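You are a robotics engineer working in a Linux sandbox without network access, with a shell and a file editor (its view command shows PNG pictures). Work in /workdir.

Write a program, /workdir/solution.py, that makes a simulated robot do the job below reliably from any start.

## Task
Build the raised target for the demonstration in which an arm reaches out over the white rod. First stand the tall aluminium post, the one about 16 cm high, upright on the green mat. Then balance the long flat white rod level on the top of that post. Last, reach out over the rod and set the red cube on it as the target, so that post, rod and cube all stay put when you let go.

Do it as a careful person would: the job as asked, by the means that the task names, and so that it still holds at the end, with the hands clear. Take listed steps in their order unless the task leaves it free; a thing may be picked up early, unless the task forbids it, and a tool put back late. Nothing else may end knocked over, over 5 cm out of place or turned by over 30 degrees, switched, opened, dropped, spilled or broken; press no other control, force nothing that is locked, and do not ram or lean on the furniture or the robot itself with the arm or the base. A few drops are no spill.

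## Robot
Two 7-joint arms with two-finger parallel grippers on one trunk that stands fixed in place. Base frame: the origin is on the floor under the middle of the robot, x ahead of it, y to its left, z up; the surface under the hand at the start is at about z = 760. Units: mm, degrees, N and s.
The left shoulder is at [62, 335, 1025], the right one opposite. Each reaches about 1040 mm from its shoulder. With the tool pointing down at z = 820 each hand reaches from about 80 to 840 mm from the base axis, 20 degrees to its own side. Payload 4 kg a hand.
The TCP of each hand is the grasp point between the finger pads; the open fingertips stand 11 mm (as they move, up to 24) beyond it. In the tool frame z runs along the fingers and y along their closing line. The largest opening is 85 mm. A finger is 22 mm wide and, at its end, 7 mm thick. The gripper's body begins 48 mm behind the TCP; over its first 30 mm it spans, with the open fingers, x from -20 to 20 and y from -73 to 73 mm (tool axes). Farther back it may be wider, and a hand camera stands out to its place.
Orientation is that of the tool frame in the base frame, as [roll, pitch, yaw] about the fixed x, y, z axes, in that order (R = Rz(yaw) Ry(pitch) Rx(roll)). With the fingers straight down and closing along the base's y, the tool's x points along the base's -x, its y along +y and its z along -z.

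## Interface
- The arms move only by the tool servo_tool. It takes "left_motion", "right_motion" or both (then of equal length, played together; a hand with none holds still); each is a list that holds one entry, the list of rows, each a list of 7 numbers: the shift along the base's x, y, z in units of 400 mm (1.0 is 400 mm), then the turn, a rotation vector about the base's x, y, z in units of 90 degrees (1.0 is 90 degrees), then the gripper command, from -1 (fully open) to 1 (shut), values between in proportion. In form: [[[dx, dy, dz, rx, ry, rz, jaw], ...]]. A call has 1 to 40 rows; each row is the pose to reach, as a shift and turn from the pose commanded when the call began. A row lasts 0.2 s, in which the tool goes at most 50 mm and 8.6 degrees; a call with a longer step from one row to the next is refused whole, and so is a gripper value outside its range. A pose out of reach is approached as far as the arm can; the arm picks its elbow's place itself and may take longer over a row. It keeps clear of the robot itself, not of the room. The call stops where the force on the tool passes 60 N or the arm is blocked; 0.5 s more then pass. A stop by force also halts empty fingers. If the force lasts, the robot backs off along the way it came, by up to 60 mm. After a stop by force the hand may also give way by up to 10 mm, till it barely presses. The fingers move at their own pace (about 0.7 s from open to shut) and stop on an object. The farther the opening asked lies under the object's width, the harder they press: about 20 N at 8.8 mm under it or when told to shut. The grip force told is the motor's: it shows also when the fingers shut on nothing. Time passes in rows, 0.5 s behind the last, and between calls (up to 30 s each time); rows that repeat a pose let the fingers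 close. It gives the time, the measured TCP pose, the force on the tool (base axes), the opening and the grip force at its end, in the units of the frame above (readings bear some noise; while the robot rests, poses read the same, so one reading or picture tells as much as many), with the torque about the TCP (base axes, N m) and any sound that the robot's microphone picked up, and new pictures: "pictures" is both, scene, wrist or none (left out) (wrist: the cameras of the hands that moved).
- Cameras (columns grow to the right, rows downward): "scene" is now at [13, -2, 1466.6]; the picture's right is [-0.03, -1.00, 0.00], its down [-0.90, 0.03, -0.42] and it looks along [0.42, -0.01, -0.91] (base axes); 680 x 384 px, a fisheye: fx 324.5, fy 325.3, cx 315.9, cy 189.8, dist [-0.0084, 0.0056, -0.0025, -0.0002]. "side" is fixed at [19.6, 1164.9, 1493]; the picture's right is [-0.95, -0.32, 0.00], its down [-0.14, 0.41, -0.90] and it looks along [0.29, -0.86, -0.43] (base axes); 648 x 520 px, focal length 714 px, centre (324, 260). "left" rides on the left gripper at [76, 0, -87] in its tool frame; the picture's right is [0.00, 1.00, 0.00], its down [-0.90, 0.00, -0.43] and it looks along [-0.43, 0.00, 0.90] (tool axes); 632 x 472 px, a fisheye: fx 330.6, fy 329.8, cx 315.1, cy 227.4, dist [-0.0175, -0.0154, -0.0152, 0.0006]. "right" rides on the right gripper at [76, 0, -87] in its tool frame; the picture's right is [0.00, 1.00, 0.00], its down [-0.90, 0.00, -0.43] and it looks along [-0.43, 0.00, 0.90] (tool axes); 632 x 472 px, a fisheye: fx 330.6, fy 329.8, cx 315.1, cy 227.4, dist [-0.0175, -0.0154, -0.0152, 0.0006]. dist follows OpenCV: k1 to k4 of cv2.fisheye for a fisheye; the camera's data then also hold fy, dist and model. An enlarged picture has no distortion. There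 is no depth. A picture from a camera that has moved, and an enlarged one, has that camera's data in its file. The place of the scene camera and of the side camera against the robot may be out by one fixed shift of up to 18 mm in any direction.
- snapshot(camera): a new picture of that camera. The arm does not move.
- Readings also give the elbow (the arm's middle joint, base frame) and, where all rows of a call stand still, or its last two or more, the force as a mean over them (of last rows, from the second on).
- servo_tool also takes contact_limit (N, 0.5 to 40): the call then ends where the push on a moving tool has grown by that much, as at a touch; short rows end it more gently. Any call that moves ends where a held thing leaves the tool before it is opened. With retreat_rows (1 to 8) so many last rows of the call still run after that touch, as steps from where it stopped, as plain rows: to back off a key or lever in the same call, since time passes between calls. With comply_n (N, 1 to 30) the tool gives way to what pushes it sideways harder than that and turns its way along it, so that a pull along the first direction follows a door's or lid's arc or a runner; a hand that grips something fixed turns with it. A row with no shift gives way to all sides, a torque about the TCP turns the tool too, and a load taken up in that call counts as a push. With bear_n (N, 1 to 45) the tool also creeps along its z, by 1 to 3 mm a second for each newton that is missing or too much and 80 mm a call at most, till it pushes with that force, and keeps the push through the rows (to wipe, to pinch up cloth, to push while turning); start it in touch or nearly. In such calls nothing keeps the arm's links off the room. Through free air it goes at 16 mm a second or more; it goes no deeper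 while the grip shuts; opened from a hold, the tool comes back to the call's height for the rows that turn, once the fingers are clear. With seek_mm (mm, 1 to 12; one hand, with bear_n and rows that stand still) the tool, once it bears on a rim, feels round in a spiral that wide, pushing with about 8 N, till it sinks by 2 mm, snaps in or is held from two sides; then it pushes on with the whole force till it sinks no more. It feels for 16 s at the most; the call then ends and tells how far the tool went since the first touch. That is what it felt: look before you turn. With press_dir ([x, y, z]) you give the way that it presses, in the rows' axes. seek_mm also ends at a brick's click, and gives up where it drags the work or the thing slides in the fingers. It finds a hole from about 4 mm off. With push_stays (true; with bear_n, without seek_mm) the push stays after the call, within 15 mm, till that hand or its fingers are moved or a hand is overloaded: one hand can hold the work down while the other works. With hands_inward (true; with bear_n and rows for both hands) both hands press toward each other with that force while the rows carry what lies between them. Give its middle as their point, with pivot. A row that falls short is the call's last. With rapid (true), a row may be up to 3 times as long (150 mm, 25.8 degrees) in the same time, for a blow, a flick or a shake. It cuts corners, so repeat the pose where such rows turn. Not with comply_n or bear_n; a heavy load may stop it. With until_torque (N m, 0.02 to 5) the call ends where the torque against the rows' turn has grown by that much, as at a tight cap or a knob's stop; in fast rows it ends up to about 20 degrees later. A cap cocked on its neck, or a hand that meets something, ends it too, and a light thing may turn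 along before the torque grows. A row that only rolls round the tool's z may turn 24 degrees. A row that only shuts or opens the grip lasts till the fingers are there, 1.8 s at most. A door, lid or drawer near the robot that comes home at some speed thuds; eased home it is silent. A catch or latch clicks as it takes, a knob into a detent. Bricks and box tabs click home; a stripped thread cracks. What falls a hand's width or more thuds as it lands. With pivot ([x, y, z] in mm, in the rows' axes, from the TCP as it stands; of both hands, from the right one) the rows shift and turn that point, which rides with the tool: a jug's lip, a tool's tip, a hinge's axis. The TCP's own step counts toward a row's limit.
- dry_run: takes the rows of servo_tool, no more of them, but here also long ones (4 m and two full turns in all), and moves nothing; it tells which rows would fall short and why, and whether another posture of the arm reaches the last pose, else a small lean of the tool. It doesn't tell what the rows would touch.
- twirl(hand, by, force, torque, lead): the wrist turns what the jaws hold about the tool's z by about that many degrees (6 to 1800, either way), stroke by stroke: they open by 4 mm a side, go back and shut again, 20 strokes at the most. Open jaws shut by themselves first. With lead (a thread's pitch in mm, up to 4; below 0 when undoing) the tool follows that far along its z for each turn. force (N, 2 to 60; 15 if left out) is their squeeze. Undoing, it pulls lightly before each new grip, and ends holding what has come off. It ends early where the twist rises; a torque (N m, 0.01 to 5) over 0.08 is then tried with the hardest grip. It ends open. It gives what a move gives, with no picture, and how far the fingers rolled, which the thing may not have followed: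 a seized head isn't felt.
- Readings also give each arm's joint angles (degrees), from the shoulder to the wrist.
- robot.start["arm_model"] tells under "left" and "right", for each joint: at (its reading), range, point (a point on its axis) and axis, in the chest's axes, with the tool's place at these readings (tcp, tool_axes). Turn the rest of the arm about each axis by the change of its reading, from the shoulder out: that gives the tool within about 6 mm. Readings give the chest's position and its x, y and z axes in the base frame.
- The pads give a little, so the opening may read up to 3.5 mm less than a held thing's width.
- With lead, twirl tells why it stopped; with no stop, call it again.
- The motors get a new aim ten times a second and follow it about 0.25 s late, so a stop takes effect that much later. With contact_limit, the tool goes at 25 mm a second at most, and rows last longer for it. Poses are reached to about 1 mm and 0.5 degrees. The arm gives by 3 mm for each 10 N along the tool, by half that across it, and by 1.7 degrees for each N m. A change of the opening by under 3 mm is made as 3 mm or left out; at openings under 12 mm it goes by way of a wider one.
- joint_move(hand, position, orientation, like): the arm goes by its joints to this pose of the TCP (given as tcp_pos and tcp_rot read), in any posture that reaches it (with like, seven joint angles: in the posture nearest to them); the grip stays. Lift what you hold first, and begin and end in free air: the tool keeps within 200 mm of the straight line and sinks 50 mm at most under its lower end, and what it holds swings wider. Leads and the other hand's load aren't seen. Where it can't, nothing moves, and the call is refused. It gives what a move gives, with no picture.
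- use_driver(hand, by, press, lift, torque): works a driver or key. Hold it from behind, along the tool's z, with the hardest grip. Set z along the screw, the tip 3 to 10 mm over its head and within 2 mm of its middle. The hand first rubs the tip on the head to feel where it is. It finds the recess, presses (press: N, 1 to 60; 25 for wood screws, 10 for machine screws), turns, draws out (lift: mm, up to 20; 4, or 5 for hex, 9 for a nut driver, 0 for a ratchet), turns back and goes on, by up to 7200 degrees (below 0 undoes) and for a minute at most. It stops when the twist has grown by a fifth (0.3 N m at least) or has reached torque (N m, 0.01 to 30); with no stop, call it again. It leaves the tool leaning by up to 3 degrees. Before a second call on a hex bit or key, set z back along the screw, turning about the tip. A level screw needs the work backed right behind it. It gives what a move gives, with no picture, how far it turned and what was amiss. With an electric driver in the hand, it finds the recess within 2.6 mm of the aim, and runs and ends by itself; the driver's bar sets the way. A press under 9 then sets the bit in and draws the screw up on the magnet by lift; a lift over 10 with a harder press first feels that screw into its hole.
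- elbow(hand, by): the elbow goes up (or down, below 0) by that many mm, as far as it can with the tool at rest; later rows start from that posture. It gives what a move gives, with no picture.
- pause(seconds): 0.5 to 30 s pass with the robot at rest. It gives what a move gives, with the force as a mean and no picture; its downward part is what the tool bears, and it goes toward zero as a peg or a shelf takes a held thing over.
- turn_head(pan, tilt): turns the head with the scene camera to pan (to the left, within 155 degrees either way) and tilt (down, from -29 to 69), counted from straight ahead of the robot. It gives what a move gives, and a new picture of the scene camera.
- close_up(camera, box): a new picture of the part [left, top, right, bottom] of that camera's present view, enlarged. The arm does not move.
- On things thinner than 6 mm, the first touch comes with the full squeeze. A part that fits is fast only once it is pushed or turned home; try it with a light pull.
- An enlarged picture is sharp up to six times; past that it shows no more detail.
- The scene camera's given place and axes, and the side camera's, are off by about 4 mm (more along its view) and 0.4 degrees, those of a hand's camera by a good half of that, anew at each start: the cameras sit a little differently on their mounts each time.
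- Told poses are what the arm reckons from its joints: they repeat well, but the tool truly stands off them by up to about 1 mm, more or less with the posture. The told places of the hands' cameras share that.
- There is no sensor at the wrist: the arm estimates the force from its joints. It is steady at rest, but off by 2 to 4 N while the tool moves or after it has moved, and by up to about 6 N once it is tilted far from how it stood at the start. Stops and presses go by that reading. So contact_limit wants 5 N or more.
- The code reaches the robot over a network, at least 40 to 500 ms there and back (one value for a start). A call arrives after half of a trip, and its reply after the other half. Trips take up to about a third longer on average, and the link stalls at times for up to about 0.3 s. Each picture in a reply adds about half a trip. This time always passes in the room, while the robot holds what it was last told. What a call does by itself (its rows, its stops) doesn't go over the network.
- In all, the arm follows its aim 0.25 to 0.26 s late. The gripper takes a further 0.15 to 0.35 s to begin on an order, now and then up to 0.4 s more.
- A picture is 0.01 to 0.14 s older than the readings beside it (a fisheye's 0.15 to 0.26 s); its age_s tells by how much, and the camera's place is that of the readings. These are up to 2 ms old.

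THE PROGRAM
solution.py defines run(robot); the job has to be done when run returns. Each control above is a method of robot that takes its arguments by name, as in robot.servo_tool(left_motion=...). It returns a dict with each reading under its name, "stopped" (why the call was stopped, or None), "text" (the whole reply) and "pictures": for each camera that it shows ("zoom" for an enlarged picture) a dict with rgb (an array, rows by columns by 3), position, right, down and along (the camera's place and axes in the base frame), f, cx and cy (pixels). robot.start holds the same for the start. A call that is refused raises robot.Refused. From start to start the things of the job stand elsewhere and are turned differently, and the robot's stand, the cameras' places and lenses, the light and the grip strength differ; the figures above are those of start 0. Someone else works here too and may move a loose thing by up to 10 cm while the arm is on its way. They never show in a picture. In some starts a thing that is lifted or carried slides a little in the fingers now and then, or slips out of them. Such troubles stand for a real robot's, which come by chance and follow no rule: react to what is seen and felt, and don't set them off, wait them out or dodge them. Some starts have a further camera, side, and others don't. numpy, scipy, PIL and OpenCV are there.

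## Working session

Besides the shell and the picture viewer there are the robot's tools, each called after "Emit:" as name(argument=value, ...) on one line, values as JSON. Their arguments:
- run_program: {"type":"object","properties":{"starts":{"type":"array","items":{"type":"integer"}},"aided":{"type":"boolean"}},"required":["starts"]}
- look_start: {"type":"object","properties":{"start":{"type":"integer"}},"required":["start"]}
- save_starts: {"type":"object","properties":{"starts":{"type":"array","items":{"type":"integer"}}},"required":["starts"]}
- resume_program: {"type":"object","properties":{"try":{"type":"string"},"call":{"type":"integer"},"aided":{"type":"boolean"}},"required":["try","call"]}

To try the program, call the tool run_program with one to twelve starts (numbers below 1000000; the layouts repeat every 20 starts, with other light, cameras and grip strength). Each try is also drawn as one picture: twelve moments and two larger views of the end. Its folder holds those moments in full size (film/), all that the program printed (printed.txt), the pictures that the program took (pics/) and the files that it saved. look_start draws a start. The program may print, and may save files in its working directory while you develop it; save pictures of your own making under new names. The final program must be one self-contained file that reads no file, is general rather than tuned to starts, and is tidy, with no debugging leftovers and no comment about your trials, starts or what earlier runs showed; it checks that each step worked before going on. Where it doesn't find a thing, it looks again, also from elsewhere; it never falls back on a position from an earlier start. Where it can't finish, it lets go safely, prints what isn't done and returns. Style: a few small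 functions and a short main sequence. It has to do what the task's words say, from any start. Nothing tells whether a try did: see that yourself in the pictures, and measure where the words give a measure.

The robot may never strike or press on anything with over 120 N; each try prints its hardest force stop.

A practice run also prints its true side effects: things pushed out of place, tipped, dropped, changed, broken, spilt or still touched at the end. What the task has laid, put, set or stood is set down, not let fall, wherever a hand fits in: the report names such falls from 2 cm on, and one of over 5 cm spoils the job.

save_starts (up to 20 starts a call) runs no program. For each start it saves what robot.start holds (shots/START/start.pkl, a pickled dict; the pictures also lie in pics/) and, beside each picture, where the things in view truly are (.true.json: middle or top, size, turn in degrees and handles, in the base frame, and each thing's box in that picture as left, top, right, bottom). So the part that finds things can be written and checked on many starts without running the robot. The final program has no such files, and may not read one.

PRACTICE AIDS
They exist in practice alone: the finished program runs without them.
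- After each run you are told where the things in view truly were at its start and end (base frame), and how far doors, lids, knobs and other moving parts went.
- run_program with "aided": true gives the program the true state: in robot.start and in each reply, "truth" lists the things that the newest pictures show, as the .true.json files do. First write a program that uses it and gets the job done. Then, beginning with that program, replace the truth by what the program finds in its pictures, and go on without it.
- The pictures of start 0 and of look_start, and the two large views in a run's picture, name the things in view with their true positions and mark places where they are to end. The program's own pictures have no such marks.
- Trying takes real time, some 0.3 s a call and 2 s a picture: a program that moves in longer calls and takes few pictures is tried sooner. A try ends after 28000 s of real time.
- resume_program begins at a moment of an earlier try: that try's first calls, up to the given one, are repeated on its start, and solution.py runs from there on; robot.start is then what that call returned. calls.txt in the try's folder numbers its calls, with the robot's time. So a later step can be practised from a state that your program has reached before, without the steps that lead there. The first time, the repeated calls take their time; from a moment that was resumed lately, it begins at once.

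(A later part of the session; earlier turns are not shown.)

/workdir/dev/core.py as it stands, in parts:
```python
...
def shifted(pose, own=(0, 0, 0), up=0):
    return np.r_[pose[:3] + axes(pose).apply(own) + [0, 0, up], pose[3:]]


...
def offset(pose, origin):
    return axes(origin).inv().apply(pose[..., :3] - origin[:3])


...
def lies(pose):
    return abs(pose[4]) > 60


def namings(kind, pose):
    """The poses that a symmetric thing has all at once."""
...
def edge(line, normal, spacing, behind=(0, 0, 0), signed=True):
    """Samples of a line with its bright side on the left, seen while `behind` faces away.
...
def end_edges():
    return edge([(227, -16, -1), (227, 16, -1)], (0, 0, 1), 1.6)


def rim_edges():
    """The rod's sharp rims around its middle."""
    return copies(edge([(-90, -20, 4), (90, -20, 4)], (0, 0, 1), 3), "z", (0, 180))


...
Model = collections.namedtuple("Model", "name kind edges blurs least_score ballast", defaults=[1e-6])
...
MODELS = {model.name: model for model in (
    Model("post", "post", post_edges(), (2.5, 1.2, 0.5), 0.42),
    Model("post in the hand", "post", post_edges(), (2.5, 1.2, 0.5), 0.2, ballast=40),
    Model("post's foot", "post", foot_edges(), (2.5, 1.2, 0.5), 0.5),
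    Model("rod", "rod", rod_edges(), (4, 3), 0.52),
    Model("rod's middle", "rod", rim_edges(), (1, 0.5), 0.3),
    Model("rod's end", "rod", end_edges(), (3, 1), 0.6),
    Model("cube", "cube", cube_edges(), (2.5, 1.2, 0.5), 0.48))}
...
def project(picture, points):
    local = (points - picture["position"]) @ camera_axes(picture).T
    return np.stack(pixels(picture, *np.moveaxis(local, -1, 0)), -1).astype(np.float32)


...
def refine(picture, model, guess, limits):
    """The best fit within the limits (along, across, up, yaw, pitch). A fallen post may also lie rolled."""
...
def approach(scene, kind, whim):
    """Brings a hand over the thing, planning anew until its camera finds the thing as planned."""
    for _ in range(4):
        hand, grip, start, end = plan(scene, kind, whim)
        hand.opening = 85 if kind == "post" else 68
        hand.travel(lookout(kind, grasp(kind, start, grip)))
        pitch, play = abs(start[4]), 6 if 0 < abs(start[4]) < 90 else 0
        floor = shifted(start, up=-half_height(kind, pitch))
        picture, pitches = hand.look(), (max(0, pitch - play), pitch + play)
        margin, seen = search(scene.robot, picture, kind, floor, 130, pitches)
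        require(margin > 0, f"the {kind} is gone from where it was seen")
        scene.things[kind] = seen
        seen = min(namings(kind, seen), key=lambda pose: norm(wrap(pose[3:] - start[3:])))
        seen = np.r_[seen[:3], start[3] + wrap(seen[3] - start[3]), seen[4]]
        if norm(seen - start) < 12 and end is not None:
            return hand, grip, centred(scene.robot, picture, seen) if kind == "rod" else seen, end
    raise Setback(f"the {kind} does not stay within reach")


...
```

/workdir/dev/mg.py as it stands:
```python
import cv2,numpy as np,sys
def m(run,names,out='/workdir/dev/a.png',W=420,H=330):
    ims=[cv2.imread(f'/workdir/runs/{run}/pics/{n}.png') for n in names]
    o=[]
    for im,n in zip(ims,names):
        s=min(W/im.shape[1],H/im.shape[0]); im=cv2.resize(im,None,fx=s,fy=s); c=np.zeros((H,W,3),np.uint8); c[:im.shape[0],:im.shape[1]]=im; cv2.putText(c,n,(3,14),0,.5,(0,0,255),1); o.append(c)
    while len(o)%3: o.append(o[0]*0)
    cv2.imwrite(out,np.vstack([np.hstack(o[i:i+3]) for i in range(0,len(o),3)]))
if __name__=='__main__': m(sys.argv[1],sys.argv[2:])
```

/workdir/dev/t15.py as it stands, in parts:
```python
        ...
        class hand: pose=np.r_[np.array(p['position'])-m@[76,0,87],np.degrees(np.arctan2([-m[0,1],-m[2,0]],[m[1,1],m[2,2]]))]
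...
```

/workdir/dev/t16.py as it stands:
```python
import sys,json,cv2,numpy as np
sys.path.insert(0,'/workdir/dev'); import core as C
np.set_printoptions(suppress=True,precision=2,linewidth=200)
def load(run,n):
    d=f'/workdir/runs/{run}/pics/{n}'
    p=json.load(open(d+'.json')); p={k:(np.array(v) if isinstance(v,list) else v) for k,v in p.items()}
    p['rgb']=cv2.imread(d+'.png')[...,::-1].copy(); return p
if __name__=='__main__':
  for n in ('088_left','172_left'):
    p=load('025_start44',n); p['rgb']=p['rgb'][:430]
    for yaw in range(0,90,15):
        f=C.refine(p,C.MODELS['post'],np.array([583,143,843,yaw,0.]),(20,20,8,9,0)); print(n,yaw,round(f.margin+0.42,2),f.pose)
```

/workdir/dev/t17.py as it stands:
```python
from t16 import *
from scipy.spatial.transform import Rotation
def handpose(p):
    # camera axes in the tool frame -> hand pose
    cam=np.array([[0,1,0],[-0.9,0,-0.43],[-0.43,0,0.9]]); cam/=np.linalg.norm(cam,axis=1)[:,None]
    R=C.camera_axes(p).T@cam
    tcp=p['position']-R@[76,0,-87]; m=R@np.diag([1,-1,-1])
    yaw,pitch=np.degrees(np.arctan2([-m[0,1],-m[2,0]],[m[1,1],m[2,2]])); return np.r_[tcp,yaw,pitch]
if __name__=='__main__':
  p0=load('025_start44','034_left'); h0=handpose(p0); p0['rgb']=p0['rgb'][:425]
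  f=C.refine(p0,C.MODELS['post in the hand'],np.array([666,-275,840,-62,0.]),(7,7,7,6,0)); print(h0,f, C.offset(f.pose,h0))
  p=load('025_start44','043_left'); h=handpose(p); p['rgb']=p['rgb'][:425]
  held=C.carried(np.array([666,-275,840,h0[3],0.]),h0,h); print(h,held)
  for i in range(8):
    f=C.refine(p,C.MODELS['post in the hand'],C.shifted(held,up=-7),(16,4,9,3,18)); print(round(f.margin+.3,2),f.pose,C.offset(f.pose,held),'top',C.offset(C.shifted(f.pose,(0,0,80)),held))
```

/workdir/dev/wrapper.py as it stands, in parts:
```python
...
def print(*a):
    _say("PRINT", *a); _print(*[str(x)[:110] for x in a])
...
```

View /workdir/dev/a.png

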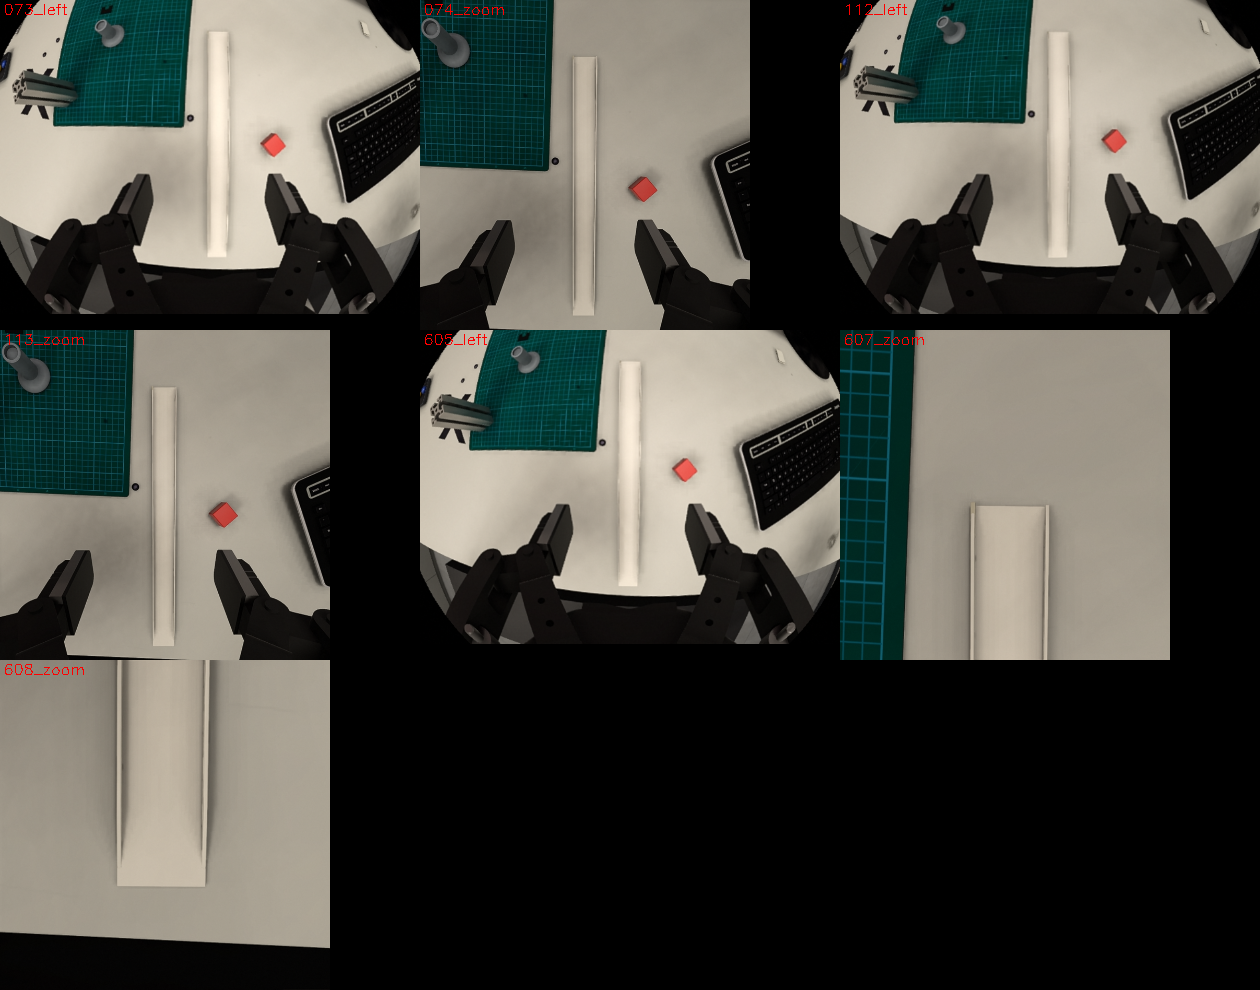

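```bash
cd /workdir/dev; cat > t27.py <<'E'
from t17 import *
import os,glob,pickle
from multiprocessing import Pool
def cases(run):
    al=sorted(f[:-4] for f in os.listdir(f'/workdir/runs/{run}/pics') if f.endswith('.png')); out=[]
    for k,f in enumerate(al):
        if not f.endswith(('left','right')) or f.startswith('000'): continue
        z=[]
        for g in al[k+1:]:
            if not g.endswith('zoom'): break
            z.append(g)
        if len(z)<3: continue
        h=handpose(load(run,f))
        if abs(h[2]-1049)<6 and abs(h[4]+19)<2:
            fit=C.refine(load(run,z[-3]),C.MODELS['rod'],np.r_[h[:2],764,h[3],0],np.array((50,14,7,4,0)))
            if fit.margin>0: out.append((run,z[-2:],fit.pose))
        if len(out)>=4: break
    return out
if __name__=='__main__':
    runs=[os.path.basename(r) for r in sorted(glob.glob('/workdir/runs/0[24]*')) if os.path.basename(r)[:3] in ('024','025','026','028','029','041')]
    with Pool(os.cpu_count()) as P: cs=sum(P.map(cases,runs),[])
    pickle.dump(cs,open('endset.pkl','wb')); print(len(cs))
E
nproc; time python t27.py
cat > t28.py <<'E'
from t17 import *
import pickle
from multiprocessing import Pool
e=C.end_edges()
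beyond=np.vstack([C.edge([(227,y+14,-1),(227,y,-1)],(0,0,1),2.8) for y in (-40,26)])
new=C.Model("rod's end","rod",np.vstack([e,beyond]),(3,1),0.0); old=new._replace(edges=e)
def one(c):
    run,zs,rod=c; zs=[load(run,z) for z in zs]; row=[]
    nm=C.namings('rod',rod)
    def cen(z,p): return np.linalg.norm(C.project(z,C.shifted(p,(227,0,0))[:3])-np.array(z['rgb'].shape[1::-1])/2)
    if cen(zs[0],nm[0])>cen(zs[0],nm[1]): nm=nm[::-1]
    for m in (old,new):
        fs=[C.refine(z,m,p,(25,0,0,0,0)) for z,p in zip(zs,nm)]
        row+=[fs[0].margin,fs[1].margin,C.offset(fs[0].pose,fs[1].pose)[0]]
    return row
cs=pickle.load(open('endset.pkl','rb'))
with Pool(8) as P: R=np.array(P.map(one,cs))
for c,r in zip(cs,R):
    if abs(r[2])>6 or abs(r[5])>6 or min(r[3:5])<0.45: print(c[0],c[1],r)
print(np.percentile(R[:,:2],(0,2,10,50)),np.percentile(R[:,3:5],(0,2,10,50)),np.percentile(R[:,5],(2,50,98)))
E
time python t28.py
```

```text
2
68
024_start24 ['070_zoom', '071_zoom'] [0.89 0.94 0.08 0.59 0.41 0.06]
025_start44 ['070_zoom', '071_zoom'] [0.9  0.94 0.44 0.57 0.43 0.5 ]
028_start64 ['120_zoom', '121_zoom'] [0.87 0.92 0.45 0.57 0.38 0.43]
041_start86 ['119_zoom', '120_zoom'] [  0.89   0.39 -25.36   0.62   0.59  -0.8 ]
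041_start86 ['144_zoom', '145_zoom'] [  0.89   0.4  -25.13   0.61   0.59  -0.71]
041_start86 ['169_zoom', '170_zoom'] [  0.88   0.52 -25.25   0.6    0.59  -0.52]
[0.39 0.7  0.83 0.88] [0.38 0.45 0.55 0.59] [-1.26 -0.71  0.48]
real	0m16.325s
user	0m27.613s
sys	0m3.356s

real	0m21.897s
user	0m35.145s
sys	0m6.596s
```

```bash
cd /workdir/dev; python - <<'E'
s=open('core.py').read()
def rep(a,b):
    global s
    assert s.count(a)==1,a
    s=s.replace(a,b)
rep('''def rim_edges():''','''def tip_edges():
    """The rod's end; an edge that runs on to either side, as the table's does, counts against it."""
    beyond = [edge([(227, y + 14, -1), (227, y, -1)], (0, 0, 1), 2.8) for y in (-40, 26)]
    return np.vstack([end_edges(), *beyond])


def rim_edges():''')
rep('''Model("rod's end", "rod", end_edges(), (3, 1), 0.6)''','''Model("rod's end", "rod", tip_edges(), (3, 1), 0.42)''')
open('core.py','w').write(s)
import os,mg
run='041_start81'
al=sorted(f[:-4] for f in os.listdir(f'/workdir/runs/{run}/pics') if f.endswith('.png'))
fs=[f for f in al if f.endswith(('left','right'))][2:]
from t17 import *
for n in fs[:26]: print(n,handpose(load(run,n)).round(1))
print([f for f in al if f.endswith('scene')])
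E
sed -n 28,150p ../runs/041_start81/calls.txt | awk '{printf "%s:%s:%s ", $1,$2,substr($4,1,3)}' | fold -w 200
```

```text
028_right [ 714.1 -183.  1022.1   -2.4  -40. ]
033_right [ 732.3 -182.4 1021.5   -3.3  -39.6]
037_right [ 763.8 -183.2  938.1   -3.3  -40.1]
039_right [ 801.3 -186.7  896.2   -3.4  -40.1]
073_left [669.  170.9 899.   27.6  -4.9]
078_left [681.5 176.3 899.6  28.1  -5.1]
082_left [685.2 178.4 842.7  28.   -5.2]
106_left [668.  170.5 899.3  28.1  -5.1]
110_left [681.5 177.1 899.   28.1  -5. ]
114_left [685.  178.7 843.   28.1  -5.3]
136_left [668.2 170.4 898.6  27.9  -5. ]
141_left [681.3 177.5 899.   27.8  -4.8]
144_left [685.1 178.5 843.2  27.8  -5.1]
166_left [669.1 170.  899.7  27.4  -5.1]
171_left [680.8 177.2 899.   27.9  -4.8]
174_left [685.8 178.3 842.4  28.4  -5.1]
196_left [668.6 171.6 899.3  27.8  -5.1]
201_left [681.8 176.2 899.2  28.3  -5.1]
204_left [685.6 179.5 842.1  27.7  -4.9]
212_left [ 577.   210.7  965.4 -120.4  -95.9]
236_left [ 246.7  -10.4 1048.9  -78.7  -19.1]
241_left [254.6  -2.1 838.9 -78.7   0. ]
243_left [258.   -2.8 794.7 -79.1   0. ]
266_left [ 277.4   -9.6 1048.8  -78.5  -19.1]
271_left [286.8  -3.3 839.4 -78.5  -0.2]
273_left [288.5  -2.9 795.1 -78.1   0.2]
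['000_scene', '010_scene', '011_scene', '053_scene', '054_scene', '088_scene', '089_scene', '120_scene', '121_scene', '150_scene', '151_scene', '180_scene', '181_scene', '227_scene', '228_scene', '256_scene', '257_scene', '295_scene', '296_scene', '340_scene', '341_scene']
28:67.6:sna 29:71.3:ser 30:71.4:sna 31:74.1:ser 32:75.7:ser 33:78.1:ser 34:82.2:ser 35:86.8:ser 36:88.2:ser 37:89.7:ser 38:95.3:ser 39:97.4:joi 40:98.6:tur 41:98.8:sna 42:102.8:clo 43:105.9:clo 44:108
.8:clo 45:111.9:clo 46:119.0:clo 47:124.5:clo 48:127.5:clo 49:129.6:clo 50:130.1:clo 51:132.7:clo 52:133.4:dry 53:137.5:ser 54:139.3:ser 55:139.5:sna 56:144.2:clo 57:145.4:dry 58:146.3:ser 59:146.5:sn
a 60:150.8:clo 61:153.2:ser 62:153.3:sna 63:157.3:ser 64:159.9:ser 65:164.0:ser 66:164.9:joi 67:166.1:tur 68:166.3:sna 69:170.3:clo 70:173.2:clo 71:175.9:clo 72:178.2:clo 73:184.2:clo 74:190.2:clo 75:
192.8:clo 76:194.7:clo 77:195.1:clo 78:197.7:clo 79:198.6:dry 80:202.6:ser 81:204.3:ser 82:204.4:sna 83:208.9:clo 84:209.8:dry 85:210.7:ser 86:210.8:sna 87:214.2:clo 88:216.0:ser 89:216.2:sna 90:220.2
:ser 91:222.8:ser 92:226.9:ser 93:227.7:joi 94:228.9:tur 95:229.1:sna 96:233.0:clo 97:236.8:clo 98:240.4:clo 99:246.5:clo 100:251.8:clo 101:254.2:clo 102:256.6:clo 103:257.2:clo 104:259.7:clo 105:260.
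6:dry 106:264.7:ser 107:266.4:ser 108:266.5:sna 109:271.4:clo 110:273.2:dry 111:274.1:ser 112:274.2:sna 113:280.8:clo 114:283.9:ser 115:284.0:sna 116:289.0:ser 117:291.7:ser 118:295.7:ser 119:296.6:jo
i 120:297.7:tur 121:298.0:sna 122:303.1:clo 123:306.3:clo 124:309.4:clo 125:317.3:clo 126:324.0:clo 127:328.7:clo 128:331.1:clo 129:331.6:clo 130:334.5:clo 131:335.3:dry 132:339.4:ser 133:341.1:ser 13
4:341.2:sna 135:346.3:clo 136:351.9:dry 137:352.8:ser 138:352.9:sna 139:356.4:clo 140:359.8:ser 141:359.9:sna 142:365.9:ser 143:368.5:ser 144:372.6:ser 145:373.5:joi 146:374.6:tur 147:374.9:sna 148:38
0.6:clo 149:383.5:clo 150:386.9:clo 
```

View /workdir/runs/041_start81/film.png

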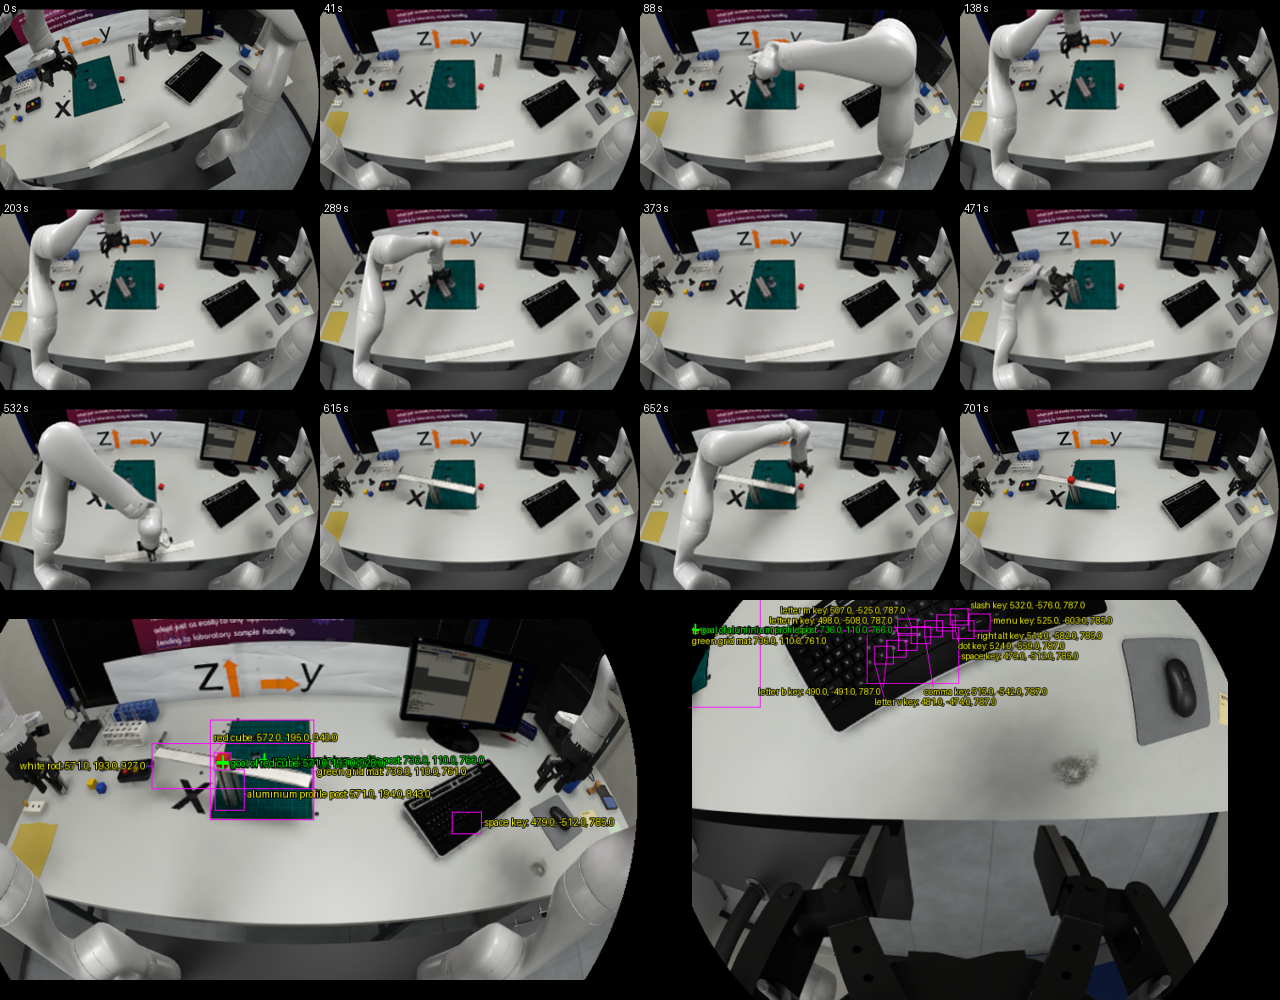

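```bash
cd /workdir/dev; python mg.py 041_start81 054_scene 078_left 082_left 174_left 204_left 212_left
```

```text
(no output)
```

View /workdir/dev/a.png

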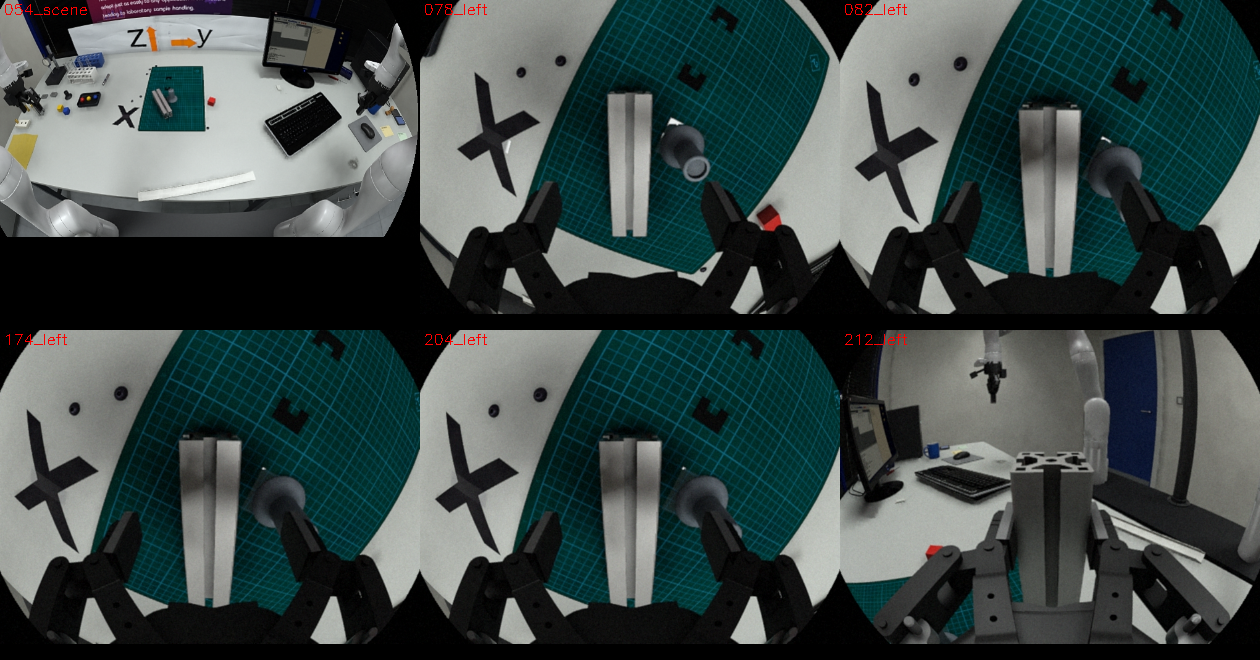

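```bash
cd /workdir/dev; python - <<'E'
s=open('core.py').read()
def rep(a,b):
    global s
    assert s.count(a)==1,a
    s=s.replace(a,b)
rep('''        hand.opening = 85 if kind == "post" else 68
''','''        hand.opening = 68 if kind != "post" else 58 if lies(start) else 85
''')
open('core.py','w').write(s)
E
awk 'length>110' core.py; cp core.py core_v8.py; cp core.py ../solution.py; python -m py_compile ../solution.py
```

```text
(no output)
```

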